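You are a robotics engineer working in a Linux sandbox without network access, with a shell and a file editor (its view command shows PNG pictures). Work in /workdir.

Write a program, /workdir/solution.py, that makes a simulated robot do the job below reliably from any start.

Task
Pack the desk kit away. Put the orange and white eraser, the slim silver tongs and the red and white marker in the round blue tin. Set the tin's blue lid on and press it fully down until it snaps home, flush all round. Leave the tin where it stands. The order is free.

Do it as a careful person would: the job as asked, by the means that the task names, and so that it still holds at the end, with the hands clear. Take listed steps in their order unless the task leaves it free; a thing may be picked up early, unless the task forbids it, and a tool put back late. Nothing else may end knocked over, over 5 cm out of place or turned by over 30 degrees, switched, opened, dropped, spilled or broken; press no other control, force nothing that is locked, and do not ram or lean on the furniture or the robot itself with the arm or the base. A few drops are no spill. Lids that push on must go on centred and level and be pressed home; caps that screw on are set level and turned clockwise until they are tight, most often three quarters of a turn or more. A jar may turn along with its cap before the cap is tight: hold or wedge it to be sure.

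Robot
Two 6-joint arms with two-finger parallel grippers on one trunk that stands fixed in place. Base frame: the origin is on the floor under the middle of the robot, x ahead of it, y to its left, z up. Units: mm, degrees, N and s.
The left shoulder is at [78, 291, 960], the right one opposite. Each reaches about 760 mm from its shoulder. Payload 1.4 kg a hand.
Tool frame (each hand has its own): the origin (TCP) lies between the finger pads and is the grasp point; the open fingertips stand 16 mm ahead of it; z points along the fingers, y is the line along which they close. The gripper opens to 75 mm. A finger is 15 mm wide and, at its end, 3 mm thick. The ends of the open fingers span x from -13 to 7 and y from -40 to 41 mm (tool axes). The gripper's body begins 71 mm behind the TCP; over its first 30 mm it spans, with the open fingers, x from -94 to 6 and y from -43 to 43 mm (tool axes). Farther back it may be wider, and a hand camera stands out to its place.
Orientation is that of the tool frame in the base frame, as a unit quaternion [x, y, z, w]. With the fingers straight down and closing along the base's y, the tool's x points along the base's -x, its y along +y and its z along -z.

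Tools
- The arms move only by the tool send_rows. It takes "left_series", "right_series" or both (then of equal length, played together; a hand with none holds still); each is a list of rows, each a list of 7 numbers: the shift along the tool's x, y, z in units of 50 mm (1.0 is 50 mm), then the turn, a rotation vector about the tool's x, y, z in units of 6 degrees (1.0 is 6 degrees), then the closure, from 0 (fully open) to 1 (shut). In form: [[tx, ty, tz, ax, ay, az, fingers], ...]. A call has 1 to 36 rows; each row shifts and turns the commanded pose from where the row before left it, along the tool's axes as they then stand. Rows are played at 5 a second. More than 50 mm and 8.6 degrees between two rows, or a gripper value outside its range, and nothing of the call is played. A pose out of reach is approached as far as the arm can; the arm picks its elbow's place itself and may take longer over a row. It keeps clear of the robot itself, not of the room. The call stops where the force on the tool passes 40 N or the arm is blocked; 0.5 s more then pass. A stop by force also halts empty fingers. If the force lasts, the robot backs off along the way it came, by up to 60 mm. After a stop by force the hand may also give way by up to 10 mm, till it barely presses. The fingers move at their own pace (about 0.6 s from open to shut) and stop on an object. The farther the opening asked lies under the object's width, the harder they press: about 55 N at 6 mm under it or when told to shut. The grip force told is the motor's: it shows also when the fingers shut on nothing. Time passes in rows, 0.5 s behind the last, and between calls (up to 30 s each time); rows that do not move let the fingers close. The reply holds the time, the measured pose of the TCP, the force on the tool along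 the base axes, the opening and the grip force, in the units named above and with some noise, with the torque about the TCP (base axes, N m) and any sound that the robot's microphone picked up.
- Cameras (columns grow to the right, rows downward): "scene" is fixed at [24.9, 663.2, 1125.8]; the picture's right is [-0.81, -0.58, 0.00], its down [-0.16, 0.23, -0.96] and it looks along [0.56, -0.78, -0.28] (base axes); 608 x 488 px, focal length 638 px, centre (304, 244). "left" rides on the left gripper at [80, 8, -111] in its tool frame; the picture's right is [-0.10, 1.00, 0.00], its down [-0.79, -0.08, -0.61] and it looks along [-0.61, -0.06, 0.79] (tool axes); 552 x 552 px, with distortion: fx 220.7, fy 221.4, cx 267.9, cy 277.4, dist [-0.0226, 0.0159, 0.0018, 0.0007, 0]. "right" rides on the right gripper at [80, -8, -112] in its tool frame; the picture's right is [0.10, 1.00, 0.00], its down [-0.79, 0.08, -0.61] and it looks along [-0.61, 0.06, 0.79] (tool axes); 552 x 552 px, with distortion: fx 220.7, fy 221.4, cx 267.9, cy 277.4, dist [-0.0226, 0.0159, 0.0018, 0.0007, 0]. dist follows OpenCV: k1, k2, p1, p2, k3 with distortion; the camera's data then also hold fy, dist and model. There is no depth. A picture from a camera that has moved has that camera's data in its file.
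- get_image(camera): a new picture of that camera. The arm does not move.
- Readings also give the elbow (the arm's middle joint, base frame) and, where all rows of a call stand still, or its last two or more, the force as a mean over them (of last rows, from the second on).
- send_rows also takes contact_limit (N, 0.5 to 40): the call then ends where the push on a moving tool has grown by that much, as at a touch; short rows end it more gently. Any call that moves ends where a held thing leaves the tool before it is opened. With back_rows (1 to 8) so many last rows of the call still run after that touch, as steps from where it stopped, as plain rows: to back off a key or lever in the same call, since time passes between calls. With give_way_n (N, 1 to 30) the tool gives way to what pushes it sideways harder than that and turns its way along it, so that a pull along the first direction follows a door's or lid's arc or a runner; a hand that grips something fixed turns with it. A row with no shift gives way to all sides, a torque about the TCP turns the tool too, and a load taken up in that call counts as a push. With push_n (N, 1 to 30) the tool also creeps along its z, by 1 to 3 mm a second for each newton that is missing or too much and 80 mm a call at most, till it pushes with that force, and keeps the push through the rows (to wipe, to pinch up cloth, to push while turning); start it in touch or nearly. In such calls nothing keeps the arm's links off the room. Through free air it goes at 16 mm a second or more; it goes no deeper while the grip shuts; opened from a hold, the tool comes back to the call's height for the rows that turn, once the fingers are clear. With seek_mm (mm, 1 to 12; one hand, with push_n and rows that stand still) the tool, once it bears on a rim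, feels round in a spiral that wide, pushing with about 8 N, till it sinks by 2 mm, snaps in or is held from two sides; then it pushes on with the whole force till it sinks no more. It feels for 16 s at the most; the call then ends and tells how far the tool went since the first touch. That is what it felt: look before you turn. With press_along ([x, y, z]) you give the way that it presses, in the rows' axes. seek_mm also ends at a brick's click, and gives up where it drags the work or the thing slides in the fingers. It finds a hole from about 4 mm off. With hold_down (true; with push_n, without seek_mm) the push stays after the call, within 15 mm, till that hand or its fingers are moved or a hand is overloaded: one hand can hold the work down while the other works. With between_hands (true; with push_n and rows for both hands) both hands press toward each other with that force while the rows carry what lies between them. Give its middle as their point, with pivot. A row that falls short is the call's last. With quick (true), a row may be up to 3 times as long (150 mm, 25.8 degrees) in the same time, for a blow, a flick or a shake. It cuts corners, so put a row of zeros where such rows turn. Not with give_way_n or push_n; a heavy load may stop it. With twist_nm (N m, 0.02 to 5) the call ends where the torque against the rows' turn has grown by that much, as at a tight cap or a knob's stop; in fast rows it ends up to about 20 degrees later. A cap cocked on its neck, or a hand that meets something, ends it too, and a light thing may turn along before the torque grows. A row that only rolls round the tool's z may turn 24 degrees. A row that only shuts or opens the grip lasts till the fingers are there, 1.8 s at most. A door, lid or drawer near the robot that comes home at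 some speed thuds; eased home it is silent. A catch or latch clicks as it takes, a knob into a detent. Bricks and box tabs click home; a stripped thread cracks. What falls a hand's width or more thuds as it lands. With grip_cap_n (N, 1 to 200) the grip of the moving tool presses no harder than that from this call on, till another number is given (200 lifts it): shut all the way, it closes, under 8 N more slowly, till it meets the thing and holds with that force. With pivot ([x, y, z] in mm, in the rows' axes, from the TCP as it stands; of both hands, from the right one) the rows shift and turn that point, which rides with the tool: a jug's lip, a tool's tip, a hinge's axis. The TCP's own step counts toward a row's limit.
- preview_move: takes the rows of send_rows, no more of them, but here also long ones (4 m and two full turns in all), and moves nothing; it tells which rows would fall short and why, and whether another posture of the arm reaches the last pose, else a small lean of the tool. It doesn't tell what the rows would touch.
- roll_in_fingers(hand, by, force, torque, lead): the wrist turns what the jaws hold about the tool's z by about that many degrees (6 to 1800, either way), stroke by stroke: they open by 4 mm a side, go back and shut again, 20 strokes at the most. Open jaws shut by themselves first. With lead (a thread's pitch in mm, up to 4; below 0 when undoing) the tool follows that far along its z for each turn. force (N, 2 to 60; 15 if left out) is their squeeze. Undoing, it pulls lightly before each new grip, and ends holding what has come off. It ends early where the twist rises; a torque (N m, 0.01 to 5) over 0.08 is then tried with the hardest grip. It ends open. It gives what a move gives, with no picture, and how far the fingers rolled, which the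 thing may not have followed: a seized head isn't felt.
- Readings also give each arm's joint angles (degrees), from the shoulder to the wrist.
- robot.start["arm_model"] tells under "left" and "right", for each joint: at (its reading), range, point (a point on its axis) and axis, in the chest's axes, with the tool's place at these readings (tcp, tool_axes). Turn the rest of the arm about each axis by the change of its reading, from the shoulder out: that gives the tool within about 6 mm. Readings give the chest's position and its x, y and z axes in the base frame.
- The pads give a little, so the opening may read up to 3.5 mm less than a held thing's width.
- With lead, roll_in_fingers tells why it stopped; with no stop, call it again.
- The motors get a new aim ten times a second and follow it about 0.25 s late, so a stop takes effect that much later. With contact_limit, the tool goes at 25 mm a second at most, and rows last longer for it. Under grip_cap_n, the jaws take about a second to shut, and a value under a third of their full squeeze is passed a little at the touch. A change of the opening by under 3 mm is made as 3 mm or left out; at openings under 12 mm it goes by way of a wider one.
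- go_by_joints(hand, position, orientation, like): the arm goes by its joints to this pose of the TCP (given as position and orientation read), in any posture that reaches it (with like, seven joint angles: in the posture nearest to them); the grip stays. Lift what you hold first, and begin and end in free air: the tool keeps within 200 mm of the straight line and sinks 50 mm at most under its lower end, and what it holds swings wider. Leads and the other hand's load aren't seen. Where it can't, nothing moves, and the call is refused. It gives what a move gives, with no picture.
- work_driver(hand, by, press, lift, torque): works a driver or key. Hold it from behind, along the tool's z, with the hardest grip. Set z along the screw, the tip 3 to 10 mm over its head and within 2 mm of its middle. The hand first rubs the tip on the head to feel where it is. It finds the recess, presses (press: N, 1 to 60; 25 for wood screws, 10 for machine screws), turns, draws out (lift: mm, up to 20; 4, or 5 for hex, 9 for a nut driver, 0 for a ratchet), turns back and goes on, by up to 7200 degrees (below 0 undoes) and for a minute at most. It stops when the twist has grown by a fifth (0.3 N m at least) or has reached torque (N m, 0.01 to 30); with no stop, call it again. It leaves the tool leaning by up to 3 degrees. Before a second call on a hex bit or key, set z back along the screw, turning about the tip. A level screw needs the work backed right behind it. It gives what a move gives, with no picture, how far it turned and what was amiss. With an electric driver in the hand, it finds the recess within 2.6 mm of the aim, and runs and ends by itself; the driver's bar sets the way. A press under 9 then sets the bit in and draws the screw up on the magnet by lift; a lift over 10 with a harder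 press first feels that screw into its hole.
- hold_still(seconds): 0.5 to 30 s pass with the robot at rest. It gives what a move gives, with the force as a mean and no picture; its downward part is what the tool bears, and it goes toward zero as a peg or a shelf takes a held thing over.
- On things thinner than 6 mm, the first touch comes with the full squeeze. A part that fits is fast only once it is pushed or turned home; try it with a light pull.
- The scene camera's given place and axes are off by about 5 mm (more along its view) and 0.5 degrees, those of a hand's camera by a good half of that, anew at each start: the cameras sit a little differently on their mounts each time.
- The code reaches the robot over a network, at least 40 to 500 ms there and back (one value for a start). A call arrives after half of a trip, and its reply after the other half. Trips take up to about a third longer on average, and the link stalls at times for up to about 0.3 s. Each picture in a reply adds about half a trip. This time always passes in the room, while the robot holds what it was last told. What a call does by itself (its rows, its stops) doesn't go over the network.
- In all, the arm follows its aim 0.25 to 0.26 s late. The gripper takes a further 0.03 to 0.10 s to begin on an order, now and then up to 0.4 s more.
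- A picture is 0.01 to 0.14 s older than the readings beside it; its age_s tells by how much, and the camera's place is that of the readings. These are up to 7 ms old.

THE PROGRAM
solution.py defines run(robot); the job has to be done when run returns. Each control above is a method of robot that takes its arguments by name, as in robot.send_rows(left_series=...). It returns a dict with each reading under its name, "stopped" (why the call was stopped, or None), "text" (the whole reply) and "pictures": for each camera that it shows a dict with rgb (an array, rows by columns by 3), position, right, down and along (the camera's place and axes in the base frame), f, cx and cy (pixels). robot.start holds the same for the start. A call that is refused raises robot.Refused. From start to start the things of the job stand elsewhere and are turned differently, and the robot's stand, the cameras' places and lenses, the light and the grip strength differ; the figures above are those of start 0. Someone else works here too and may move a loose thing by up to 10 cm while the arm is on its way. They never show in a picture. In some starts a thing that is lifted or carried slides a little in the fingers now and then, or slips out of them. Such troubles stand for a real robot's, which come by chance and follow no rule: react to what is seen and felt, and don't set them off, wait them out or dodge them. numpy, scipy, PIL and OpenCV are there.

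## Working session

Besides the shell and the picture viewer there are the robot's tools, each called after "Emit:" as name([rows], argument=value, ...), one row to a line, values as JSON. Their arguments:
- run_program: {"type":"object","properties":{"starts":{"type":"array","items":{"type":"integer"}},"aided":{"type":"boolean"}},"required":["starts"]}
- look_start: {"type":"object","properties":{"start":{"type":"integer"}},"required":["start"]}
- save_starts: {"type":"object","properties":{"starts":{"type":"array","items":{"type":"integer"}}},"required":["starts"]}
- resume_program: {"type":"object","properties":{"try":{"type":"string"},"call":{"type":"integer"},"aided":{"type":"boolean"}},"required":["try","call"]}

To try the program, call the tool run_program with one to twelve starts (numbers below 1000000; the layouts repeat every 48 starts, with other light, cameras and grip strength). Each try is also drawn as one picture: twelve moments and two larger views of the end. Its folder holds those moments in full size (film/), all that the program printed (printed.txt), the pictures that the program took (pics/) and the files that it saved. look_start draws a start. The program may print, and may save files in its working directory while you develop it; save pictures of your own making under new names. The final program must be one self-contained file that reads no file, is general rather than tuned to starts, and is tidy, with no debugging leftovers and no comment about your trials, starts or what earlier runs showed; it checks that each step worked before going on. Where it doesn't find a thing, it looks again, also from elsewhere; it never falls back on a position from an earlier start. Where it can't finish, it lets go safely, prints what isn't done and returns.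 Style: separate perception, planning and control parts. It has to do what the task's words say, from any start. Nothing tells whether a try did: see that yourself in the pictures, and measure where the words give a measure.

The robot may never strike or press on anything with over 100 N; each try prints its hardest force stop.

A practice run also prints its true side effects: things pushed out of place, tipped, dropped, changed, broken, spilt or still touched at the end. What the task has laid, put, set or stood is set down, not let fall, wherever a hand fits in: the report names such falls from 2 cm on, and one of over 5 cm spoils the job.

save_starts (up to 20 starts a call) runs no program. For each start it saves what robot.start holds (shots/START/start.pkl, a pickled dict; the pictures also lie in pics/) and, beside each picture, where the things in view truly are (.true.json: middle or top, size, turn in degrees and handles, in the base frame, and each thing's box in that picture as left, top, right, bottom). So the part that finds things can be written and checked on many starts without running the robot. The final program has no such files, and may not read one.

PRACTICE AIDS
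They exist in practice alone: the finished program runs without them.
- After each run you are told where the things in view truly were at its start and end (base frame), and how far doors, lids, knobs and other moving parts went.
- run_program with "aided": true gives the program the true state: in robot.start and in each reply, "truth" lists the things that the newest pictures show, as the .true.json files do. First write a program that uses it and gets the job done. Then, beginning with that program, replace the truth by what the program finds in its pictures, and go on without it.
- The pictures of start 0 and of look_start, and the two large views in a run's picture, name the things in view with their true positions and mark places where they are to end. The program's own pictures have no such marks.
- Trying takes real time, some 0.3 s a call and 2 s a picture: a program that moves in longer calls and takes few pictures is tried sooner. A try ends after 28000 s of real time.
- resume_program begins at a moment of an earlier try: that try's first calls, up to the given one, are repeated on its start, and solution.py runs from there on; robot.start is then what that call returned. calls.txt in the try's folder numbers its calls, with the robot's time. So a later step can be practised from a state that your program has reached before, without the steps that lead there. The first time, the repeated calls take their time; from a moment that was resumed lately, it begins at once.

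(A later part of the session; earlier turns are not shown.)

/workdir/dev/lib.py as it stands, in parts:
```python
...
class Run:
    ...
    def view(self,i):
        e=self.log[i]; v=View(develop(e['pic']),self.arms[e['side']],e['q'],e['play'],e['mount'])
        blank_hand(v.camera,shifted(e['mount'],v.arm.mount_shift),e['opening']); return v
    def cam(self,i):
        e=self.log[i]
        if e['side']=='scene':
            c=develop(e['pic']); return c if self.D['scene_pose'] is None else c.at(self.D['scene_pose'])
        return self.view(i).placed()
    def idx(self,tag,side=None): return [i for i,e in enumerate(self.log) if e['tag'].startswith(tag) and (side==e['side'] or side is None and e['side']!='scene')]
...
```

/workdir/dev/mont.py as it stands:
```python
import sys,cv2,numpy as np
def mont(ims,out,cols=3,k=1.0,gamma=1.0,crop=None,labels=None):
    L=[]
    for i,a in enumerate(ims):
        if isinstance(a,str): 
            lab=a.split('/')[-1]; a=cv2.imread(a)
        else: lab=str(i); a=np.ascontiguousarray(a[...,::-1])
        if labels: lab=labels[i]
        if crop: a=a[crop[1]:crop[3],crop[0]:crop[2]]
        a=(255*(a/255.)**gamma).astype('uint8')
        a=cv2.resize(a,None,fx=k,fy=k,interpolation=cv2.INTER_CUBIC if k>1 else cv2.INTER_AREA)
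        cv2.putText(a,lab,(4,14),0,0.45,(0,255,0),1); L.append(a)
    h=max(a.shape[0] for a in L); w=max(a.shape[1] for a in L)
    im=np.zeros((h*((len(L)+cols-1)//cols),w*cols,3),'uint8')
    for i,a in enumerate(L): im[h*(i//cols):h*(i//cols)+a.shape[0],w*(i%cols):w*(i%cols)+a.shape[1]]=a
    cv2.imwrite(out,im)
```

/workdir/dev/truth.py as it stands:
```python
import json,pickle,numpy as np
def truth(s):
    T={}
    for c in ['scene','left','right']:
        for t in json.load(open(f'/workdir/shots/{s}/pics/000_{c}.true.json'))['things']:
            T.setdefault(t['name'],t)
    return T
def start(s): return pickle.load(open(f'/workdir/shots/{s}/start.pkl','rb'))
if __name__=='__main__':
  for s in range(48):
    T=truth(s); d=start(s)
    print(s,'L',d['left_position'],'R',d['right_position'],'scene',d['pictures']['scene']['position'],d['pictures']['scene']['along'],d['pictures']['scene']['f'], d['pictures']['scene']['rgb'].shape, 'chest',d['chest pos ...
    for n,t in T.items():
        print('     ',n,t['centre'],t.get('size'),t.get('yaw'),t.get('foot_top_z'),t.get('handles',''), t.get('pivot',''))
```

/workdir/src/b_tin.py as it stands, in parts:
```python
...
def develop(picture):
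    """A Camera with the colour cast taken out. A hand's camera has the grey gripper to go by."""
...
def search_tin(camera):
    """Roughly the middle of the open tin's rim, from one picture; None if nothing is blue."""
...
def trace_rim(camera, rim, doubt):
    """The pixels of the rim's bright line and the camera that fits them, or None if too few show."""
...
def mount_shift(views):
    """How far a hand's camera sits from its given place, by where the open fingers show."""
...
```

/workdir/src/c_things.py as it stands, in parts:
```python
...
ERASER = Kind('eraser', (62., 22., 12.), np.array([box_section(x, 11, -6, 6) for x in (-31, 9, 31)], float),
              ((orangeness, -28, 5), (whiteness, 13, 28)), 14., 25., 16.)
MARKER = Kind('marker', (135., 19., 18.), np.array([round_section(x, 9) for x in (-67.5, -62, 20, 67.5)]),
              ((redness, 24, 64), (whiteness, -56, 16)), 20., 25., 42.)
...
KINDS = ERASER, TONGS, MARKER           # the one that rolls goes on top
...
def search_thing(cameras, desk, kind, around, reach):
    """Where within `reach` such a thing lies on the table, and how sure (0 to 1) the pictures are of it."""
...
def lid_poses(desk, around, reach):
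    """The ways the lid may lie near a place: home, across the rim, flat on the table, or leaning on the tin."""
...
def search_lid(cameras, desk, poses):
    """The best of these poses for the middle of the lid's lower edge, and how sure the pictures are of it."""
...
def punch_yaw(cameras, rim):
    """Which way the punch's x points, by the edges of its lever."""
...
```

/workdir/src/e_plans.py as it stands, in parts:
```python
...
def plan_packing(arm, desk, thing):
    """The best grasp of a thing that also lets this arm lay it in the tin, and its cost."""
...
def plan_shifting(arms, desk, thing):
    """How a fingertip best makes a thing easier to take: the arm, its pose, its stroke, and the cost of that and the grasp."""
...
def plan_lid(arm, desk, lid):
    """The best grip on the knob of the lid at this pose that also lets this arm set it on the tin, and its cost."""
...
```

```bash
cd /workdir; cat src/d_paths.py src/e_plans.py
```

```text
# ======================================================================================
# Planning
# ======================================================================================

FULL_OPENING = 75.
EMPTY = .5                              # fingers that read less than this hold nothing
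# Sections of a finger, in tool axes: z, the x of its back edge, and its thickness.
FINGER = np.array([[18, -6, 3.5], [8, -13, 5], [0, -20, 7], [-10, -30, 9.5], [-20, -41, 12.5],
                   [-30, -53, 17.5], [-40, -68, 22.5], [-50, -92, 27], [-68, -97, 28]], float)


def stroke(corners):
    """Points along a broken line, so close together that the tin's wall cannot pass between them unnoticed."""
    corners = np.asarray(corners, float)
    run = np.r_[0., np.cumsum(norm(np.diff(corners, axis=0)))]
    stops = np.linspace(0, run[-1], int(run[-1] / 7.9) + 2)
    return np.stack([np.interp(stops, run, values) for values in corners.T], -1)


@lru_cache(maxsize=None)
def hand_points(opening):
    """Points on the fingers, the gripper's body and the camera, in tool axes."""
    z, back, thick = FINGER.T
    front, flat = np.full_like(z, 6.), np.zeros_like(z)
    edges = [(front, flat), (front, thick), (back, .6 * thick), ((front + back) / 2, .85 * thick)]
    finger = np.vstack([stroke(np.c_[x, y, z]) for x, y in edges]) + [0, opening / 2, 0]
    body = [stroke([(6, 0, -71), (6, 43, -71), (-94, 43, -71), (-94, 0, -71)]),
            stroke([(6, 0, -101), (6, 43, -101)]), stroke([(-10, 8, -116), (76, 8, -116)]),
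            [91, 8, -125] + grid([-16, 0, 16], [13], [-16, 0, 16])]
    half = np.vstack([finger, *body])
    return np.vstack([half, half * [1, -1, 1]])


def lowest(poses, points):
    return carry(poses, points)[..., 2].min(-1)


def within_reach(arm, poses, bend=16.):
    """The same poses, drawn toward the shoulder as far as the arm needs."""
    poses = np.array(poses)
    for _ in range(80):
        short = arm.readings_for(poses)[..., 2] < arm.STRAIGHT + bend
        if not short.any():
            break
        poses = shifted(poses, -3 * short[..., None] * heading(arm.azimuth(poses[..., :3, 3])))
    return poses


def raised(arm, pose, points, height):
    """The pose lifted until these points of the hand and its load are above `height`."""
    return within_reach(arm, shifted(pose, UP * np.maximum(height - lowest(pose, points), 0)[..., None]))


def overhead_path(arm, start, goal, points, height):
    """Joint readings that lead straight up, over everything lower than `height`, and down to the goal."""
    first, last = raised(arm, start, points, height), raised(arm, goal, points, height)
    q0, q1 = arm.readings_for(first), arm.readings_for(last)
    swing = arm.true_tool(np.linspace(q0, q1, int(np.abs(q1 - q0).max()) + 2)[1:])
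    return arm.readings_for(np.concatenate([within_reach(arm, line(start, first)), raised(arm, swing, points, height),
                                            within_reach(arm, line(last, goal))[:-1], goal[None]]))


def joint_step(arm, q, pose, goal):
    """A small joint move from the pose toward the goal. It spares the shoulder, which sticks and jumps."""
    def change(a, b):
        return np.r_[(b - a)[:3, 3] * [1, 1, .7], .7 * difference(a, b)[1]]

    effects = np.array([change(arm.tool(q), arm.tool(q + .1 * e)) / .1 for e in np.eye(6)]).T
    return np.linalg.lstsq(np.vstack([effects, np.diag([2., 7., 2., .7, .6, .3])]),
                           np.r_[change(pose, goal), np.zeros(6)], rcond=None)[0]


def viewpoint(arm, target, distance, tilt, swing=0., spin=0.):
    """A pose that shows `target` in the free part of the hand's picture, as near to the wish as is in reach."""
    axes = hand_axes(arm.azimuth(target) + swing, tilt, spin - swing)
    sight = axes @ [-.15, 0., .99]
    pose = within_reach(arm, frame(axes, target - distance * sight - axes @ CAMERA_IN_TOOL), 22.)
    for _ in range(3):
        wanted = unit(target - carry(pose, CAMERA_IN_TOOL[None])[0])
        sight = pose[:3, :3] @ [-.15, 0., .99]
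        correction = turn(.6 * np.degrees(np.cross(sight, wanted)))
        pose = within_reach(arm, frame(correction @ pose[:3, :3], pose[:3, 3]), 22.)
    return pose


def rest_pose(arm):
    return frame(hand_axes(0., 10.), arm.base + [210., 40. * arm.sign, 40.])


EASY, INFEASIBLE = 1.5, 40.             # costs of a plan
TIN_FLOOR = -81.
PAD_END = 18.
KNOB_OPENING, PRESS_OPENING = 50., 28.
KNOB_IN_TOOL = np.array([-2., 0., 7.])
STAND_CORNER = np.array([165., 430., 865.])     # of the plate that the arms stand on


def box_gap(pose, size, points):
    """How far the points are from a box that is taken to reach down to the ground."""
    local = (points - pose[:3, 3]) @ pose[:3, :3]
    local[..., :2] = np.abs(local[..., :2])
    return np.max(local - np.array(size) / 2, axis=-1)


@dataclass
class Desk:
    """What is known of the things on the table."""
    rim: np.ndarray
    punch_yaw: float = 0.
    lid: np.ndarray = None              # the pose of its lower edge, while it lies where it was last seen
    things: dict = None

    @property
    def table(self):
        return self.rim[2] - TIN_HEIGHT

    @property
    def safe_height(self):
        lid_top = 0. if self.lid is None else carry(self.lid, LID_SECTIONS[-1])[:, 2].max()
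        return max(self.rim[2], lid_top) + 45

    @property
    def lid_is_on(self):
        """Whether the lid sits centred on the tin, down over the rim all round."""
        edge = carry(self.lid, LID_SECTIONS[0]) - self.rim
        return norm(edge.mean(0)[:2]) < 8 and np.abs(edge[:, 2] + LID_DEPTH).max() < 7

    @property
    def punch(self):
        return frame(turn(UP * self.punch_yaw), self.rim)

    def others(self, kind):
        return [thing for thing in self.things.values() if thing.kind is not kind]

    def tin_gap(self, points):
        """How far each point is from the tin, taken as solid."""
        out, above = norm((points - self.rim)[..., :2]) - TIN_RADIUS, points[..., 2] - self.rim[2]
        return np.hypot(np.maximum(out, 0), np.maximum(above, 0)) + np.minimum(np.maximum(out, above), 0)

    def wall_gap(self, points):
        """How far each point is from the tin's wall."""
        return np.hypot(np.abs(norm((points - self.rim)[..., :2]) - 97), np.maximum(points[..., 2] - self.rim[2], 0)) - 1

    def clutter_gap(self, points, but):
        """How far each point is from the punch, the lid and the things that are not of one kind."""
        x, y, z = np.moveaxis((points - self.rim) @ self.punch[:3, :3], -1, 0)
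        near, far, half, top = PUNCH_PLATE
        gaps = [np.maximum.reduce([near - x, x - far, np.abs(y) - half, z - top]),
                np.maximum.reduce([PUNCH_ENDS[0] - x, x - PUNCH_ENDS[1], PUNCH_OUTLINE[0, 0] - y,
                                   y - PUNCH_OUTLINE[0, -1], .87 * (z - np.interp(y, *PUNCH_OUTLINE))])]
        gaps += [box_gap(other.pose, other.kind.size, points) for other in self.others(but)]
        if self.lid is not None:
            local = (points - self.lid[:3, 3]) @ self.lid[:3, :3]
            out, high = norm(local[..., :2]), local[..., 2]
            gaps += [np.maximum(out - LID_RADIUS, high - 18), np.maximum(out - 12, high - 35)]
        return np.minimum.reduce(gaps)

    def gap(self, points, but):
        return np.minimum(self.tin_gap(points), self.clutter_gap(points, but))

    def bed(self, points):
        """The height of what lies in the tin under these points."""
        x, y, _ = np.moveaxis((points - self.rim) @ self.punch[:3, :3], -1, 0)
        near, far, half, top = PUNCH_PLATE
        height = np.where((x > near) & (x < far) & (np.abs(y) < half), top, TIN_FLOOR)
        body = (x > PUNCH_ENDS[0]) & (x < PUNCH_ENDS[1]) & (y > PUNCH_OUTLINE[0, 0]) & (y < PUNCH_OUTLINE[0, -1])
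        return self.rim[2] + np.where(body, np.interp(y, *PUNCH_OUTLINE), height)


def best_choice(cost, bounds, rounds=7, count=1500):
    """Minimises a cost that takes many rows of choices at once; returns the best row and its cost."""
    random = np.random.default_rng(0)
    low, high = np.array(bounds, float).T
    choices = random.uniform(low, high, (4 * count, len(low)))
    costs = cost(choices)
    for spread in np.geomspace(.2, .02, rounds):
        order = np.argsort(costs)[:count // 25]
        children = np.repeat(choices[order], 25, 0)
        children += spread * (high - low) * random.normal(size=children.shape) * (random.random(children.shape) < .5)
        children = np.clip(children, low, high)
        choices, costs = np.vstack([choices[order], children]), np.r_[costs[order], cost(children)]
    return choices[costs.argmin()], costs.min()


def cost_of(plan):
    """A plan's cost, which is its last part."""
    return plan[-1]


def shortfall(value, wanted, least):
    """A cost that is nil above `wanted`, 1 at `least`, and forbidding below that."""
    return np.clip((wanted - value) / (wanted - least), 0, 1) ** 2 + (value < least) * (50 + least - value)


def stand_gap(arm, poses):
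    """How far the open hand keeps from the plate and from the foot of its own arm."""
    near = poses[:, 0, 3] < STAND_CORNER[0] + 190
    points = carry(poses[near], hand_points(FULL_OPENING))
    gaps = np.full(len(poses), 99.)
    gaps[near] = np.minimum((np.abs(points) - STAND_CORNER).max(2), norm((points - arm.base)[..., :2]) - 65).min(1)
    return gaps


def strain(arm, poses):
    """What it costs to go down to these poses from above: a stretched arm is unsteady, joints have ends."""
    q, above = arm.readings_for(poses), arm.readings_for(shifted(poses, 35 * UP))
    bend = np.minimum(q[:, 2], above[:, 2] + 4) - arm.STRAIGHT
    beyond = norm(arm.true_tool(q)[:, :3, 3] - poses[:, :3, 3])
    room = np.minimum(q - arm.limits[:, 0], arm.limits[:, 1] - q).min(1)
    return (1.5 * shortfall(bend, 45, 16) + .3 * beyond + shortfall(room, 20, 6)
            + 2 * shortfall(stand_gap(arm, arm.tool(q)) - arm.berth, 25, 4))


def hand_cloud(poses, openings):
    """The hand's points at many poses, each with its own opening."""
    shut, wide = hand_points(0.), hand_points(FULL_OPENING)
    share = (np.broadcast_to(openings, len(poses)) / FULL_OPENING)[:, None, None]
    return carry(poses, shut + share * (wide - shut))


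def hover_pose(arm, desk, goal, opening):
    """The lowest pose over a goal from which to look at it, with the fingers so far open and clear of the tin."""
    poses = within_reach(arm, shifted(goal, np.arange(45., 130., 8.)[:, None] * UP))
    return poses[np.argmax(desk.tin_gap(carry(poses, hand_points(opening))).min(1) > 8)]


def grip_poses(size, lean, along, roll):
    """Tool poses in a lying thing's axes: the fingers across it at `along`, their tips on the table."""
    axes = turn(roll[:, None] * [1, 0, 0]) @ hand_axes(0., lean)
    tips = grid([-6., 6.], [-size[1] / 2 - 3, size[1] / 2 + 3], [PAD_END])
    height = -size[2] / 2 - (tips @ axes[:, 2].T).min(0)
    pinch = (height / -axes[:, 2, 2]).clip(max=PAD_END)[:, None] * axes[:, :, 2]
    return frame(axes, np.c_[along - pinch[:, 0], -pinch[:, 1], height])


@dataclass
class Grasp:
    """A way to take a thing, which stays the same when the thing turns out to lie a little differently."""
    crosswise: bool                     # by its ends, not by its sides
    lean: np.ndarray
    along: np.ndarray
    roll: np.ndarray
    skew: np.ndarray                    # the closing fingers turn the thing by this much
    side: np.ndarray                    # from which of its ends the hand comes
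    margin: np.ndarray

    def size(self, thing):
        length, width, height = thing.kind.size
        return (width, length, height) if self.crosswise else (length, width, height)

    def opening(self, thing):
        skew = np.radians(np.abs(self.skew))
        return np.minimum(self.size(thing)[1] / np.cos(skew) + 26 * np.tan(skew) + 2 * self.margin, FULL_OPENING)

    def grip_range(self, thing):
        """The openings at which the fingers may stop on the thing, also if it lies on its side."""
        _, width, height = self.size(thing)
        return max((width if self.crosswise else height) - 7, EMPTY), width + 4

    def _facing(self):
        return 90. * self.crosswise + 180. * (self.side > 0)

    def holding(self, thing):
        """The thing's pose in the tool's axes once the fingers have closed."""
        grip = grip_poses(self.size(thing), self.lean, self.along, self.roll)
        return inverse(frame(turn(self._facing()[:, None] * UP)) @ grip)

    def pose(self, thing):
        grip = grip_poses(self.size(thing), self.lean, 0 * self.along, self.roll)
        facing = self._facing()
        return thing.pose @ frame(turn((facing + self.skew)[:, None] * UP), self.along[:, None] * heading(facing)) @ grip

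    def cost(self, arm, desk, thing):
        poses, kind = self.pose(thing), thing.kind
        cost = (strain(arm, poses) + (self.skew / kind.most_skew) ** 2 + (self.roll / kind.most_roll) ** 2
                + .5 * (self.along / kind.easy_offset) ** 2 + .3 * (self.lean / 50) ** 2 + .4 * self.crosswise
                + shortfall(self.margin, 12, 3))
        worth = cost < INFEASIBLE
        cloud = hand_cloud(poses[worth], self.opening(thing)[worth])
        body = hand_points(0.)[:, 2] < -40
        turned = carry((poses @ self.holding(thing))[worth], kind.points)
        cost[~worth] += 60
        cost[worth] += (2 * shortfall(desk.gap(cloud, kind).min(1), 14, 3) + 4 * ramp(desk.tin_gap(turned).min(1), 2, -8)
                        + shortfall(cloud[:, body, 2].min(1) - desk.table, 25, 9))
        return cost


def grasp_bounds(kind):
    """Whether crosswise, and the bounds of the other choices, for each way in which the thing fits the fingers."""
    ways = [(False, kind.size[0] / 2 - 11, kind.most_roll, kind.most_skew)]
    if kind.size[0] < FULL_OPENING - 8:
        ways.append((True, 3., 5., 5.))
    return [(crosswise, [(-25, 55), (-offset, offset), (-roll, roll), (-skew, skew), (-1, 1), (4, 14)])
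            for crosswise, offset, roll, skew in ways]


def grasp_cost(arms, desk, thing):
    """Roughly what the best grasp of a thing costs."""
    return min(best_choice(lambda choices: Grasp(crosswise, *choices.T).cost(arm, desk, thing), bounds, 5, 200)[1]
               for arm in arms for crosswise, bounds in grasp_bounds(thing.kind))


def held_axes(holding, yaw, pitch, roll):
    """Tool axes that give a held thing this yaw, pitch and roll; yaw 0 has it point away from the hand."""
    outward = np.where(holding[..., 2, 0] - holding[..., 0, 0] < 0, 180., 0.)
    axes = turn(yaw[:, None] * UP) @ turn(pitch[:, None] * [0, 1, 0]) @ turn(roll[:, None] * [1, 0, 0])
    return axes @ turn(outward[..., None] * UP) @ np.swapaxes(holding[..., :3, :3], -1, -2)


TIN_BOUNDS = [(-62, 45), (-78, 78), (-180, 180), (-55, 40), (-45, 45), (0, 15)]


def supports(desk, kind, lying):
    """The height at which a thing let go at these poses would be borne on both sides of its middle."""
    side, across, along = grid([-1., 1.], [-6., 0., 6.], np.linspace(8, kind.size[0] / 2, 5)).T
    under = desk.bed(carry(level_poses(lying[:, :3, 3], bearing(lying[:, :3, 0])), np.c_[side * along, across, 0 * along]))
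    return under.reshape(-1, 2, 3, 5).max(3).min((1, 2))


def tin_places(arm, desk, kind, holding, width, choices):
    """Tool poses that lay a held thing in the tin, with their costs.

    A slim thing can be set on the punch's head. Any other is taken down beside it as deep as the hand fits.
    """
    x, y, yaw, pitch, roll, air = choices.T
    axes = held_axes(holding, yaw + desk.punch_yaw, pitch, roll)
    lying = frame(axes @ holding[..., :3, :3], carry(desk.punch, np.c_[x, y, 0 * x]))
    body = carry(lying, kind.points)
    lying[:, 2, 3] += (desk.bed(body) - body[..., 2]).max(1) + air
    poses, body = lying @ inverse(holding), carry(lying, kind.points)
    underside = lying[:, 2, 3] - kind.size[2] / 2
    above_floor = underside - desk.rim[2] - TIN_FLOOR
    cost = (strain(arm, poses) + 3 * ramp(above_floor, 45, 57) + air / 10 + .5 * (roll / 30) ** 2
            + 2 * shortfall(desk.rim[2] - desk.bed(body).max(1), 40, 24)
            + 2 * shortfall(96 - norm((body - desk.rim)[..., :2]).max(1), 12, 3))
    if kind.slim:
        uphill = kind.size[0] / 2 * np.sin(np.radians(yaw))
        cost += 3 * shortfall(supports(desk, kind, lying) - underside, -3, -44) + (uphill / 28) ** 2 + (pitch / 18) ** 2
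    else:
        cost += (above_floor / 16) ** 2
    worth = cost < INFEASIBLE
    cloud = hand_cloud(poses[worth], width + 8.)
    cost[~worth] += 60
    cost[worth] += (3 * shortfall(desk.wall_gap(cloud).min(1), 12, 3)
                    + shortfall(desk.clutter_gap(cloud, kind).min(1), 3, -2))
    return poses, cost


def plan_packing(arm, desk, thing):
    """The best grasp of a thing that also lets this arm lay it in the tin, and its cost."""
    plans = []
    for crosswise, bounds in grasp_bounds(thing.kind):
        def cost(choices):
            grasp = Grasp(crosswise, *choices[:, :6].T)
            return grasp.cost(arm, desk, thing) + tin_places(
                arm, desk, thing.kind, grasp.holding(thing), grasp.size(thing)[1], choices[:, 6:])[1]

        choice, value = best_choice(cost, bounds + TIN_BOUNDS, 24, 1000)
        plans.append((Grasp(crosswise, *choice[:6, None]), value))
    return min(plans, key=cost_of)


def plan_release(arm, desk, kind, holding, width):
    """The best tool pose for laying what the hand holds in the tin, its cost, and the air left under the thing."""
    choice, cost = best_choice(lambda c: tin_places(arm, desk, kind, holding, width, c)[1], TIN_BOUNDS, 14)
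    return tin_places(arm, desk, kind, holding, width, choice[None])[0][0], cost, choice[-1]


def plan_drawing(arm, desk, thing):
    """How a shut finger can bear on a round thing and draw it nearer or off the tin: pose, stroke and cost.

    The thing may roll under the finger at half its pace, so the finger has to reach well over it.
    """
    kind, inward = thing.kind, (arm.base - thing.centre) * [1, 1, 0]
    body = carry(thing.pose, kind.points)
    need = (unit(inward) * ramp(norm(inward), 540, 640)
            + unit((thing.centre - desk.rim) * [1, 1, 0]) * ramp(desk.tin_gap(body).min(), 35, 10))

    def poses(choices):
        along, overhang, tilt, veer, swing, side = choices.T
        axes = hand_axes(bearing(-need) + veer + swing, tilt, np.copysign(85., side))
        thickness = np.interp(overhang, PAD_END - FINGER[:, 0], FINGER[:, 2])
        touch = np.c_[0 * tilt, -np.sign(axes[:, 2, 1]) * thickness, PAD_END - overhang]
        top = carry(thing.pose, np.c_[along, 0 * along, 0 * along + kind.size[2] / 2])
        return frame(axes, top - (axes @ touch[..., None])[..., 0])

    def strokes(choices):
        return (2 * choices[:, 1:2] - 5) * heading(bearing(need) + choices[:, 3])

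    def cost(choices):
        _, overhang, tilt, veer, swing, _ = choices.T
        cloud, stroke = hand_cloud(poses(choices), 0.), strokes(choices)[:, None]
        room = desk.gap(body + stroke, kind).min(1)
        return (.5 * strain(arm, poses(choices)) + (veer / 35) ** 2 + (swing / 35) ** 2 + ((28 - overhang) / 14) ** 2
                + ((tilt - 52) / 25) ** 2 + 3 * ramp(room, 20, -10) + 3 * ramp(norm(need), .6, 0)
                + shortfall(desk.gap(np.hstack([cloud, cloud + stroke]), kind).min(1), 10, 2))

    end = kind.size[0] / 2 - 14
    choice, value = best_choice(cost, [(-end, end), (7, 28), (46, 66), (-40, 40), (-50, 50), (-1, 1)], 5, 300)
    return poses(choice[None])[0], strokes(choice[None])[0], value


def pushes(thing):
    """Ways to push a flat thing aside: where the fingertip starts, its stroke, and the thing as it will then lie."""
    length, width, _ = thing.kind.size
    for end, side, travel in grid([-1., 0., 1.], [-1., 1.], [.2 * length, .4 * length]):
        start = carry(thing.pose, np.array([[end * (length / 2 - 12), -side * (width / 2 + 13), 0]]))[0]
        way = side * thing.pose[:3, 1]
        turned = end * side * np.degrees(np.arctan(travel / (.75 * length)))
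        shift = travel * (.45 if end else .9)
        yield start, (travel + 9) * way, Thing(thing.kind, thing.centre + shift * way, thing.yaw + turned)


def plan_pushing(arm, desk, thing, start, stroke):
    """The best pose for a shut fingertip on the table from which to make this stroke, and its cost."""
    def poses(choices):
        axes = hand_axes(arm.azimuth(start) + choices[:, 1], choices[:, 0])
        return frame(axes, np.r_[start[:2], desk.table] - axes @ [6., 0., PAD_END])

    def cost(choices):
        first = poses(choices)
        cloud = hand_cloud(first, 0.)
        swept = np.hstack([cloud + share * stroke for share in (0, .5, 1)])
        return (.5 * np.maximum(strain(arm, first), strain(arm, shifted(first, stroke))) + norm(choices / [70, 80]) ** 2
                + shortfall(desk.gap(swept, thing.kind).min(1), 12, 3)
                + shortfall(box_gap(thing.pose, thing.kind.size, cloud).min(1), 8, 2))

    choice, value = best_choice(cost, [(5, 62), (-70, 70)], 3, 50)
    return poses(choice[None])[0], value


def plan_shifting(arms, desk, thing):
    """How a fingertip best makes a thing easier to take: the arm, its pose, its stroke, and the cost of that and the grasp."""
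    if thing.kind.rolls:
        plans = [(arm, *plan_drawing(arm, desk, thing), EASY) for arm in arms]
    else:
        plans = []
        for start, stroke, then in pushes(thing):
            arm, pose, cost = min(((arm, *plan_pushing(arm, desk, thing, start, stroke)) for arm in arms), key=cost_of)
            if cost < INFEASIBLE and desk.gap(carry(then.pose, then.kind.points), then.kind).min() > 0:
                plans.append((arm, pose, stroke, cost, .8 + grasp_cost(arms, desk, then)))
    return min(((*plan, cost + rest) for *plan, cost, rest in plans if cost < INFEASIBLE), key=cost_of,
               default=(None, None, None, np.inf))


def knob_grip(lid, azimuth, tilt):
    """The tool pose that has the lid's knob between the ends of the fingers."""
    axes = lid[:3, :3] @ hand_axes(azimuth, tilt)
    return frame(axes, carry(lid, KNOB_HEIGHT * UP[None])[0] - axes @ KNOB_IN_TOOL)


def least_tilt(arm, rim, bend):
    """How far the hand has to lean to reach the knob of the closed tin with the elbow still bent by so much."""
    tilts = np.arange(0., 90.)
    axes = hand_axes(arm.azimuth(rim), tilts)
    reached = arm.reaches(frame(axes, rim + (KNOB_HEIGHT - LID_DEPTH) * UP - axes @ KNOB_IN_TOOL), bend)
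    return tilts[reached.argmax()] if reached.any() else np.inf


def plan_lid(arm, desk, lid):
    """The best grip on the knob of the lid at this pose that also lets this arm set it on the tin, and its cost."""
    easy, least = (min(least_tilt(arm, desk.rim, bend), 99) for bend in (45, 26))

    def cost(choices):
        tilt, swing = choices.T
        taking = knob_grip(lid, arm.azimuth(lid[:3, 3]) + swing, tilt)
        cloud = hand_cloud(taking, KNOB_OPENING)
        gaps = replace(desk, lid=None).gap(cloud, None).min(1)
        return (.5 * strain(arm, taking) + ((tilt - 20) / 45) ** 2 + (swing / 40) ** 2
                + (np.maximum(easy - tilt, 0) / 15) ** 2 + shortfall(tilt - least, 0, -22)
                + shortfall(gaps, 15, 4) + shortfall(cloud[..., 2].min(1) - desk.table, 14, 6))

    (tilt, swing), value = best_choice(cost, [(5, 76), (-50, 50)], 4, 100)
    return knob_grip(lid, arm.azimuth(lid[:3, 3]) + swing, tilt), value


def lid_way(arm, rim, holding):
    """Tool poses that bring the held lid over the tin, hook its near edge over the rim, and lower the rest.

    Drawing the near edge against the wall centres the lid. Where the tin is far off, the hand
    leans further than when it took the lid, and the knob has to swivel in the fingers as it goes down.
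    """
    out = heading(arm.azimuth(rim))
    side = np.cross(out, UP)
    facing = turn(UP * (bearing(out) - bearing(inverse(holding)[:3, 1]) + 90))
    spare = np.clip(least_tilt(arm, rim, 26) - np.degrees(np.arccos(-holding[2, 2])), 0, 22)
    steep = max(spare, 4.)

    def pose(outward, edge_height, lean):
        height = edge_height + LID_RADIUS * np.sin(np.radians(lean))
        lid = frame(turn(lean * side) @ facing, rim + outward * out + height * UP)
        knob = carry(lid, KNOB_HEIGHT * UP[None])[0]
        return frame(turn(max(spare - lean, 0) * side), knob) @ frame(origin=-knob) @ lid @ inverse(holding)

    return ([pose(-7, 24, steep), pose(-7, 7, steep)],
            [pose(-7, -11, steep), pose(-3, -12, steep), pose(4, -12, steep)],
            [pose(4, -12, steep / 2), pose(3, -12, 0), pose(2, -16, 0)])
```

```bash
cd /workdir; cat src/f_hand.py; cat exp/log.py exp/e9.py
```

```text
# ======================================================================================
# Control
# ======================================================================================

NOTHING = np.zeros((0, 3))
GENTLE = 2.5                            # mm a row, on the way to a touch


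class Trouble(Exception):
    """A step did not work."""


class Slipped(Trouble):
    """What a hand held has left it at this place."""

    def __init__(self, place):
        super().__init__('it slipped out of the fingers')
        self.place = place


class Hand:
    """Moves one arm to true poses, making up for its joints' friction, and works its gripper and camera."""

    FRICTION = np.array([.15, .75, .4, .22, .25, .17])     # how far each joint trails its aim
    STICKING = np.array([1., 4., 2., 1.5, 2., 1.])       # how fast that turns round with the joint

    def __init__(self, robot, side):
        self.robot, self.side = robot, side
        self.arm = Arm(robot.start, side)
        self._read(robot.start)
        self.mount = inverse(self.arm.tool(self.q)) @ Camera(robot.start['pictures'][side]).pose
        self.aim = self.q.copy()        # the commanded joint angles
        self.lead = np.zeros(6)         # the part of aim - q that friction takes
        self.droop = np.zeros(6)        # the part that stays whichever way a joint turns
        self.closure = 0.
        self.load = NOTHING             # points of what it holds, in tool axes
        self.weight = 0.
        self.taken_at = None
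        self.heard_snap = False

    def _read(self, reply):
        axes = Rotation.from_quat(reply[self.side + '_orientation']).as_matrix()
        self.q = self.arm.joints(frame(axes, reply[self.side + '_position']))
        self.opening = reply[self.side + '_opening']
        self.stopped = reply.get('stopped')

    @property
    def play(self):
        return self.lead / self.FRICTION

    @property
    def pose(self):
        return self.arm.true_tool(self.q, self.play)

    @property
    def points(self):
        return np.vstack([hand_points(self.opening), self.load])

    def _aim_for(self, q):
        return q + self.droop - self.weight * self.arm.yielding(q)

    def _lead_for(self, move):
        self.lead = np.clip(self.lead + self.STICKING * move, -self.FRICTION, self.FRICTION)
        return self.lead

    def _send(self, rows, **options):
        """Plays rows of shift and turn; tells whether they all ran."""
        series = [[*map(float, np.r_[shift / 50, rotation / 6]), self.closure] for shift, rotation in rows]
        try:
            reply = self.robot.send_rows(**{self.side + '_series': series}, **options)
        except self.robot.Refused as refusal:
            self.aim = self._aim_for(self.q)
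            raise Trouble(f'a move was refused ({refusal})') from None
        self._read(reply)
        text = reply['text']
        if 'snap' in text or 'pop' in text:
            self.heard_snap = text.rfind('snap') > text.rfind('pop')
        self.arm.berth += 3. * ("the robot's body" in text)
        cut_short = bool(self.stopped) or 'out of reach' in text
        if cut_short:
            self.aim = self._aim_for(self.q)
        if len(self.load) and (self.opening < EMPTY or 'left the tool' in str(self.stopped)):
            self.load, self.weight = NOTHING, 0.
            raise Slipped(self.pose[:3, 3])
        return not cut_short

    def _play(self, aims, step):
        poses = self.arm.tool(np.vstack([self.aim, aims]))
        rows, last = [], poses[0]
        for pose, following in zip(poses[1:], [*poses[2:], None]):
            if following is not None:
                shift, rotation = difference(last, following)
                if norm(shift) < step and norm(rotation) < min(8., step / 3):
                    continue
            shift, rotation = difference(last, pose)
            parts = int(max(norm(shift) / (1.6 * step), norm(rotation) / 8.4)) + 1
            rows += [(turn(-rotation * i / parts) @ shift / parts, rotation / parts) for i in range(parts)]
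            last = pose
        self.aim = aims[-1]
        return all(self._send(rows[first:first + 36]) for first in range(0, len(rows), 36))

    def _follow(self, path, step):
        """Leads the joints through these readings, `step` mm a row; tells whether it went all the way."""
        aims = [self._aim_for(q) + self._lead_for(q - before) for before, q in zip([self.q, *path], path)]
        return self._play(np.array(aims), step)

    def _check_aim(self):
        """At rest in free air the joints stand near their aim; if they seem not to, the aim was mistaken."""
        expected = self._aim_for(self.q) + self.lead
        note('aim', self.side, self.aim - expected)
        if np.any(np.abs(self.aim - expected) > self.FRICTION + 1.5):
            self.aim = expected

    def stay(self, count=1, **options):
        self._send([(np.zeros(3), np.zeros(3))] * count, **options)

    def miss(self, goal):
        return goal[:3, 3] - self.pose[:3, 3]

    def straight(self, goal, step):
        self._follow(self.arm.readings_for(line(self.pose, goal, min(step, 8.)), self.play), step)

    def rise(self, by):
        self.straight(within_reach(self.arm, shifted(self.pose, by * UP)), 14.)

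    def travel(self, goal, height):
        """Goes to a pose over everything that is lower than `height`, and comes to rest."""
        for _ in range(2):
            self._check_aim()
            if self._follow(overhead_path(self.arm, self.pose, goal, self.points, height), 30.):
                break
            if self.stopped:
                raise Trouble(f'the {self.side} arm was stopped on its way ({self.stopped})')
        self.stay()
        self._check_aim()

    def settle(self, goal):
        """Goes to a pose in free air and corrects what friction and load leave of the way."""
        self.straight(goal, 10.)
        for _ in range(4):
            miss = norm(self.miss(goal) * [1, 1, .6])
            if miss > 20:
                raise Trouble(f'the {self.side} hand did not get to its place')
            if miss < 2:
                break
            move, before = joint_step(self.arm, self.q, self.pose, goal), self.q
            if not self._play((self.aim + 1.15 * move)[None], 30.):
                return
            self._lead_for(self.q - before)
        self.droop += .5 * np.clip(self.aim - self._aim_for(self.q) - self.lead, -1, 1)

    def touch_down(self, goal, beyond):
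        """Comes down gently on a pose, aiming a little beyond it, and further if the joints stick above it."""
        self.settle(shifted(goal, 12 * UP))
        for further in (0, 5, 10):
            before = self.miss(goal)[2]
            self.straight(shifted(goal, -(beyond + further) * UP), GENTLE)
            note('down', self.miss(goal))
            if self.miss(goal)[2] > -2.5 or self.miss(goal)[2] < before + 1.2:
                break

    def drag(self, goal, force):
        """Bears down on what it touches with about this force on the way to the goal."""
        self.weight = -force
        self.straight(self.pose, 6.)
        self.straight(goal, 4.)
        self.weight = 0.

    def press(self, force):
        """Leans on what it touches with about this force, straight down."""
        self._play((self._aim_for(self.q) + force * self.arm.yielding(self.q))[None], 10.)
        self.stay(2)

    def set_opening(self, opening):
        self.closure = float(np.clip(1 - opening / FULL_OPENING, 0, 1))
        self.stay(3, grip_cap_n=200)

    def grip(self, least, most):
        """Shuts the fingers; tells whether they stopped between these openings."""
        self.set_opening(0.)
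        self.stay()
        self.taken_at = self.pose
        return least < self.opening < most

    def let_go(self, opening):
        self.load, self.weight = NOTHING, 0.
        self.set_opening(opening)
        self.stay()

    def look(self):
        camera = develop(self.robot.get_image(camera=self.side)['pictures'][self.side])
        self.q = self.arm.joints(camera.pose @ inverse(self.mount))
        blank_hand(camera, shifted(self.mount, self.arm.mount_shift), self.opening)
        return View(camera, self.arm, self.q, self.play, self.mount)

import pickle, time
np.set_printoptions(precision=1, suppress=True, linewidth=200)
LOG=[]; TAG=['']; TRUTH={}; JOB=[]
def tr(r): return {t['name']:t for t in r.get('truth',[])}
class Spy:
    def __init__(self,robot): self.r=robot; self.start=robot.start; self.Refused=robot.Refused; self.last=None; self.n=0; TRUTH.update(tr(robot.start))
    def send_rows(self,**k):
        r=self.r.send_rows(**k); self.time=r['time']
        txt=[l for l in r.get('text','').split('\n') if l and not l.startswith(('left_','right_','chest','time','stops so','left joints','right joints'))]
        self.n+=1
        txt=[l for l in txt if l.strip()]
        if txt or r.get('stopped'): note('   !!',[t[:200] for t in txt])
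        return r
    def get_image(self,camera):
        r=self.r.get_image(camera=camera); self.last=r; self.n+=1; TRUTH.update(tr(r)); return r
_look0=Hand.look
def _look(self):
    v=_look0(self); r=self.robot.last
    LOG.append(dict(tag=TAG[0],side=self.side,pic=r['pictures'][self.side],q=v.q,play=v.play,mount=v.mount,opening=self.opening,truth=tr(r),known=dict(TRUTH),time=getattr(self.robot,'time',0)))
    return v
Hand.look=_look
_scene0=Job.scene
def _scene(self):
    c=_scene0(self); r=self.robot.last
    LOG.append(dict(tag=TAG[0],side='scene',pic=r['pictures']['scene'],truth=tr(r),known=dict(TRUTH),time=getattr(self.robot,'time',0)))
    return c
Job.scene=_scene
def dump(job,robot):
    st={k:v for k,v in robot.start.items() if k!='pictures'}
    pickle.dump(dict(log=LOG,punch=job.desk.punch_yaw,start=st,rim=job.desk.rim,scene_pose=job.scene_pose,arms={h.side:(h.arm.errors,h.arm.mount_shift) for h in job.hands}),open('log.pkl','wb'))
NAMES={'eraser':'eraser','marker':'marker pen','tongs':'stamp tongs','lid':'lid'}
def tag(t): TAG[0]=t
OUT=open('log.txt','w',buffering=1)
def note(*a): print(f'[{getattr(JOB[0].robot,"time",0):.0f} #{JOB[0].robot.n}]',*[round(float(x),2) if isinstance(x,(float,np.floating)) else x for x in a],file=OUT)
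def off(): return JOB[0].desk.rim-np.r_[TRUTH['stamp tin']['centre'][:2],810.]
LOOKS={'held','near','set','level'}
def check_held(hand,kind,holding,what):
    if what not in LOOKS: return
    tag(what+' '+(kind.name if kind else 'lid')); hand.look()
    n=NAMES[kind.name if kind else 'lid']; t=LOG[-1]['truth'].get(n); P=hand.pose@holding
    LOG[-1].update(holding=holding)
    if not t: return note('   truth: not in view')
    c=P[:3,3]+(17*P[:3,2] if not kind else -2.5*P[:3,2] if kind is TONGS else 0); out=heading(hand.arm.azimuth(c))
    e=np.array(t['centre'])+off()-c; e=np.array([e@out,e@np.cross(UP,out),e[2]])
    tin=TRUTH['stamp tin']
    note('   truth',TAG[0],'true-model(out,left,up)',e,'tilt',t['tilt'],'model tilt',np.degrees(np.arccos(min(1,abs(P[2,2])))),'z',t['foot_top_z'],*(['rel tin',np.array(t['centre'][:2])-tin['centre'][:2],'tin moved',np.array(tin['centre'][:2])-JOB[1]] if not kind else []))
def check_lying(thing,seen):
    t=LOG[-1]['truth'].get(NAMES[thing.kind.name]); LOG[-1].update(prior=(thing.centre,thing.yaw))
    if t:
        c=np.array(t['centre'])+off(); R=thing.pose[:3,:3]
        note('   truth hover: true-prior',((c-thing.centre)@R)[:2],'true-seen',seen and ((c-seen.centre)@R)[:2])
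def check_inside(desk,seen):
    note('   seen in tin',seen)
    for n in ('marker pen','eraser','stamp tongs'):
        t=TRUTH.get(n); 
        if t:
            p=(inverse(desk.punch)@np.r_[np.array(t['centre'])+off(),1])[:3]
            if norm(p[:2])<100: note('   inside',n,p,'yaw',t['yaw'],'tilt',t['tilt'],t['foot_top_z'],'(seen)' if any(n in e['truth'] for e in LOG[-2:]) else '(NOT seen)')
def check_lid(lid):
    t=TRUTH.get('lid'); c=lid[:3,3]+17*lid[:3,2]; LOG[-1].update(lid=lid)
    if t: note('   lid seen',TAG[0],'true-seen',np.array(t['centre'])+off()-c,'tilt',t['tilt'],'seen tilt',np.degrees(np.arccos(lid[2,2])),'z',t['foot_top_z'],'rel tin',np.array(t['centre'][:2])-TRUTH['stamp tin']['centre'][:2])
def run(robot):
    robot=Spy(robot); j=Job(robot); JOB[:]=[j,np.array(TRUTH['stamp tin']['centre'][:2]) if TRUTH else np.zeros(2)]
    try: print('undone',j.run())
    finally: dump(j,robot)
```

```bash
free -m; cat /sys/fs/cgroup/memory.max /sys/fs/cgroup/memory.peak /sys/fs/cgroup/memory.events 2>/dev/null; dmesg 2>/dev/null | tail -5; df -h /workdir /tmp; du -sh /workdir/runs; cd /workdir; ls runs/036_start288/pics; cat dev/lib.py | head -60
```

```text
               total        used        free      shared  buff/cache   available
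Mem:            3984         360        3347          13         514        3623
Swap:              0           0           0
Filesystem      Size  Used Avail Use% Mounted on
/dev/vda        252G   14G   68G  17% /
/dev/vda        252G   14G   68G  17% /
12G	/workdir/runs
000_left.json
000_left.png
000_right.json
000_right.png
000_scene.json
000_scene.png
006_left.json
006_left.png
010_left.json
010_left.png
013_left.json
013_left.png
017_left.json
017_left.png
020_left.json
020_left.png
024_left.json
024_left.png
027_left.json
027_left.png
031_left.json
031_left.png
035_left.json
035_left.png
038_left.json
038_left.png
042_left.json
042_left.png
048_right.json
048_right.png
052_right.json
052_right.png
055_right.json
055_right.png
059_right.json
059_right.png
062_right.json
062_right.png
066_right.json
066_right.png
069_right.json
069_right.png
073_right.json
073_right.png
077_right.json
077_right.png
080_right.json
080_right.png
import glob,sys,pickle,json,time
sys.path.insert(0,'/workdir/dev')
for _f in sorted(glob.glob('/workdir/src/*.py')): exec(compile(open(_f).read(),_f,'exec'))
from truth import truth,start
from mont import mont
np.set_printoptions(precision=1,suppress=True,linewidth=200)
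def draw(im,uv,col,k=1,closed=True,off=(0,0)):
    cv2.polylines(im,[np.round(((np.clip(uv,-2000,2000)-off+.5)*k-.5)*16).astype(np.int32)],closed,col,1,cv2.LINE_AA,4)
def rpose(d,side): return frame(Rotation.from_quat(d[side+'_orientation']).as_matrix(),d[side+'_position'])
def true_desk(T):
    d=Desk(np.r_[T['stamp tin']['centre'][:2],810.],T['stamp tin']['yaw']-180.,frame(origin=np.r_[T['lid']['centre'][:2],725.]) if 'lid' in T else None,{})
    for k,n,o in ((ERASER,'eraser',0),(MARKER,'marker pen',0),(TONGS,'stamp tongs',90)):
        if n in T: d.things[k]=Thing(k,np.r_[T[n]['centre'][:2],725+k.size[2]/2],T[n]['yaw']+o)
    return d
class Run:
    def __init__(self,path):
        import os
        if not os.path.isdir(path): path='/workdir/runs/'+path
        D=pickle.load(open(path+'/log.pkl','rb')); self.D=D; self.log=D['log']; self.rim=D['rim']; self.name=path.split('/')[-1]
        self.s=int(self.name.split('start')[1]); self.T0=truth(self.s%48)
        self.arms={}
        for side,(e,m) in D['arms'].items():
            a=Arm(D['start'],side); a.errors=e; a.mount_shift=m; self.arms[side]=a
        self.off=self.rim-np.r_[self.T0['stamp tin']['centre'][:2],810.]
    def view(self,i):
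        e=self.log[i]; v=View(develop(e['pic']),self.arms[e['side']],e['q'],e['play'],e['mount'])
        blank_hand(v.camera,shifted(e['mount'],v.arm.mount_shift),e['opening']); return v
    def cam(self,i):
        e=self.log[i]
        if e['side']=='scene':
            c=develop(e['pic']); return c if self.D['scene_pose'] is None else c.at(self.D['scene_pose'])
        return self.view(i).placed()
    def idx(self,tag,side=None): return [i for i,e in enumerate(self.log) if e['tag'].startswith(tag) and (side==e['side'] or side is None and e['side']!='scene')]
    def desk(self,T=None):
        d=true_desk(T or self.T0); d.rim=self.rim
        if d.lid is not None: d.lid=shifted(d.lid,self.off)
        for t in d.things.values(): t.centre=t.centre+self.off
        return d
def runs(pattern): return [Run(p) for p in sorted(glob.glob('/workdir/runs/'+pattern),key=lambda p:(p.split('_')[0],int(p.split('start')[1])))]
def u8(a): return np.clip(a,0,255).astype('uint8')
```

```bash
cd /workdir; grep -v ' aim ' runs/036_start293/log.txt | grep -v '  fit' | cut -c1-220
```

```text
[30 #26] cal left [406.  412.9 806.2] [ 0.  -0.5  7.7]
[78 #61] cal right [406.  412.9 806.2] [ 1.2 -1.5  5.1]
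[87 #67] found eraser 0.87
[87 #67] found tongs 0.71
[87 #67] found marker 0.77
[113 #76] tin [ 0.6 -0.2  0. ] [0.3 0.7 0. ]
[113 #76] plan left 2.89 Grasp(crosswise=True, lean=array([-14.7]), along=array([-2.4]), roll=array([-5.]), skew=array([1.5]), side=array([0.8]), margin=array([13.6]))
[113 #76] plan right 138.17 Grasp(crosswise=True, lean=array([43.1]), along=array([-3.]), roll=array([4.1]), skew=array([3.2]), side=array([-0.6]), margin=array([7.6]))
[147 #80] recheck 0.77 (np.float64(0.75), array([0.4, 1.1]), np.float64(-1.3)) (np.float64(0.75), array([0.3, 1.1]), np.float64(-1.3))
[147 #80]    truth hover: true-prior [1.5 1.2] true-seen [1.8 0.1]
[152 #84] down [0.2 0.5 0.9]
[155 #86] shut 61.2 [-2.8  0.6  1.6]
[158 #89]    truth held eraser true-model(out,left,up) [ 2.1 -0.1  1.4] tilt 1 model tilt 1.33 z [776.0, 788.0]
[158 #89] release 0.72 air 0.0 [-11.5 -60.9 -63.4]
[177 #97] lower -6.0 [ 3.6  3.7 -0.4]
[178 #98] lower 2.0 [ 3.6  3.7 -5.1]
[180 #99] lower 10.0 [  4.    3.5 -12.4]
[180 #100]    truth set eraser true-model(out,left,up) [-0.2 -0.5  1. ] tilt 8 model tilt 3.96 z [742.0, 758.0]
[198 #110] tin [ 0.6 -0.2  0. ] [0.3 0.9 0. ]
[198 #110]    areas 0.0 834.75
[198 #110]    seen in tin True
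[198 #110]    inside eraser [-19.1 -71.4 -70. ] yaw -145.0 tilt 90 [729.0, 751.0] (seen)
[198 #110] plan left 1.03 Grasp(crosswise=False, lean=array([-14.4]), along=array([30.7]), roll=array([1.2]), skew=array([-2.3]), side=array([-0.1]), margin=array([13.9]))
[210 #114] recheck 0.77 (np.float64(0.76), array([-0.6, -1.2]), np.float64(0.0)) (np.float64(0.76), array([-0.6, -1.1]), np.float64(-0.0))
[210 #114]    truth hover: true-prior [-4.8  2.7] true-seen [-4.4  1.5]
[216 #118] down [-0.5  0.3  0.3]
[219 #120] shut 6.8 [-2.1 -2.2  0.7]
[222 #123]    truth held tongs true-model(out,left,up) [-1.8 -3.1 -2.8] tilt 4 model tilt 1.24 z [767.0, 777.0]
[222 #123] release 0.23 air 0.0 [-14.3 -33.7 -33.7]
[232 #127] lower -6.0 [ 0.5 -0.4  0.5]
[233 #128] lower 2.0 [1.  0.8 0.6]
[234 #129] lower 10.0 [-0.5  0.6 -3. ]
[235 #130] lower 18.0 [-1.6  2.  -6.8]
[235 #131]    truth set tongs true-model(out,left,up) [0.6 0.4 6.4] tilt 6 model tilt 10.99 z [767.0, 770.0]
[251 #141] tin [ 0.4 -0.2  0. ] [0.5 0.8 0. ]
[251 #141]    areas 1426.5
[251 #141]    seen in tin True
[251 #141]    inside eraser [-19.1 -71.4 -70. ] yaw -145.0 tilt 90 [729.0, 751.0] (seen)
[251 #141]    inside stamp tongs [-13.4 -37.5 -42. ] yaw -46.0 tilt 0 [767.0, 770.0] (seen)
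[251 #141] plan left 0.3 Grasp(crosswise=False, lean=array([7.4]), along=array([-11.3]), roll=array([3.4]), skew=array([2.]), side=array([-0.]), margin=array([12.1]))
[263 #145] recheck 0.77 (np.float64(0.68), array([-0.5, -0.4]), np.float64(-0.1)) (np.float64(0.68), array([-0.5, -0.4]), np.float64(-0.1))
[263 #145]    truth hover: true-prior [-1.9 -4.9] true-seen [-1.4 -4.6]
[267 #147] down [ 1.2  0.9 -0.5]
[269 #149] shut 15.8 [-0.8  8.4  0.6]
[273 #152]    truth held marker true-model(out,left,up) [-0.7 -3.8 -0. ] tilt 3 model tilt 2.05 z [771.0, 792.0]
[273 #152] release 0.16 air 0.0 [ -1.8 -37.9 -28.9]
[283 #156] lower -6.0 [0.5 0.1 0.3]
[284 #157] lower 2.0 [-0.5  0.3 -0.3]
[286 #158] lower 10.0 [-0.5  0.1 -5.5]
[287 #159] lower 18.0 [ -0.1  -0.9 -11.5]
[287 #160]    truth set marker true-model(out,left,up) [4.3 0.  3.5] tilt 13 model tilt 9.2 z [767.0, 789.0]
[303 #170] tin [ 0.6 -0.4  0. ] [0.7 0.3 0. ]
[303 #170]    areas 0.0 855.0
[303 #170]    seen in tin True
[303 #170]    inside marker pen [ -1.4 -56.6 -60. ] yaw 44.0 tilt 93 [739.0, 760.0] (seen)
[303 #170]    inside eraser [-19.8 -75.  -70. ] yaw -139.0 tilt 90 [729.0, 751.0] (seen)
[303 #170]    inside stamp tongs [-12.7 -33.9 -42. ] yaw -47.0 tilt 0 [767.0, 770.0] (seen)
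[303 #170] lid plan left 0.01 20.05
[310 #174] recheck lid 0.63 [-5.  0.  0.] [-1.7 -2.8  0. ]
[310 #174]    lid seen hover lid true-seen [ 1.5  3.7 -0. ] tilt 0 seen tilt 0.0 z [725.0, 759.0] rel tin [ 134. -205.]
[317 #178] shut 20.2 [-1.   0.7 -1.9]
[319 #180]    truth held lid true-model(out,left,up) [ 0.6  3.8 -0.3] tilt 0 model tilt 0.06 z [768.0, 802.0] rel tin [ 133. -206.] tin moved [1. 0.]
[319 #181] tin [0.1 0.1 0. ]
[324 #185]    truth near lid true-model(out,left,up) [-1.   0.  -1.3] tilt 3 model tilt 3.6 z [814.0, 864.0] rel tin [-9. -4.] tin moved [1. 0.]
[326 #186] hook [-2.2 -0.6 -2.8]
[327 #187] hook [-1.5 -1.  -0.5]
[328 #188] hook [2.8 0.7 2.2]
[330 #190] level [2.2 1.8 2.5]
[331 #191] level [ 1.7  0.7 -0.5]
[332 #192] level [ 0.7  0.1 -4.1]
[332 #193]    truth level lid true-model(out,left,up) [-1.1  0.2 -0.9] tilt 0 model tilt 0.18 z [797.0, 831.0] rel tin [0. 0.] tin moved [1. 0.]
[336 #197] press 4 False [  1.6   1.8 -23.8]
[336 #198]    !! ['heard: snap']
[337 #199] press 7 True [  2.1   2.1 -22.7]
[349 #211] locate lid 0.88 [406.  412.9 792.2]
[349 #211]    lid seen locate lid true-seen [-0.5 -0.1 -1.1] tilt 0 seen tilt 0.12 z [796.0, 830.0] rel tin [0. 0.]
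```

```bash
cd /workdir/dev; cat > t120.py <<'EOF'
from lib import *
import tracemalloc, resource
def note(*a): pass
r=Run('036_start293')
desk=r.desk(); 
cams=[r.cam(i) for i in r.idx('survey')]
tin=[r.cam(i) for i in r.idx('cal')]
print('base rss',resource.getrusage(0).ru_maxrss/1024)
tracemalloc.start()
def m(name,f):
    tracemalloc.reset_peak(); b=tracemalloc.get_traced_memory()[0]; t=time.time(); out=f(); print(name,'peak MB',round((tracemalloc.get_traced_memory()[1]-b)/1e6),'t',round(time.time()-t,1),flush=True); return out
sc=develop(pickle.load(open('/workdir/shots/5/start.pkl','rb'))['pictures']['scene'])
rim=m('search_tin',lambda:search_tin(sc))
m('trace',lambda:trace_rim(sc,rim,3.))
m('trace15',lambda:trace_rim(tin[0],r.rim,15.))
m('mount',lambda:mount_shift([r.view(i) for i in r.idx('cal','left')]))
m('punch',lambda:punch_yaw(tin,r.rim))
for k in KINDS: m(k.name,lambda:search_thing(cams,desk,k,desk.rim,480))
m('lid',lambda:search_lid(cams,desk,lid_poses(desk,desk.rim,450)))
arm=r.arms['left']
for k in KINDS: m('plan '+k.name,lambda:plan_packing(arm,desk,desk.things[k]))
m('shift',lambda:plan_shifting(list(r.arms.values()),desk,desk.things[ERASER]))
m('shift',lambda:plan_shifting(list(r.arms.values()),desk,desk.things[MARKER]))
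m('plan lid',lambda:plan_lid(arm,desk,desk.lid))
print('rss',resource.getrusage(0).ru_maxrss/1024)
EOF
ls /workdir/shots | head -60 | tr '\n' ' '; python3 t120.py
```

```text
0 1 10 11 12 13 14 15 16 17 18 19 2 20 21 22 23 24 25 26 27 28 29 3 30 31 32 33 34 35 36 37 38 39 4 40 41 42 43 44 45 46 47 5 6 7 8 9 base rss 297.62890625
search_tin peak MB 36 t 0.3
trace peak MB 8 t 0.3
trace15 peak MB 57 t 1.4
mount peak MB 188 t 0.7
punch peak MB 4 t 0.2
eraser peak MB 229 t 4.0
tongs peak MB 240 t 5.2
marker peak MB 21 t 0.6
lid peak MB 62 t 2.1
plan eraser peak MB 118 t 13.2
plan tongs peak MB 79 t 6.2
plan marker peak MB 75 t 6.7
shift peak MB 28 t 15.9
shift peak MB 108 t 1.6
plan lid peak MB 13 t 0.1
rss 550.234375
```

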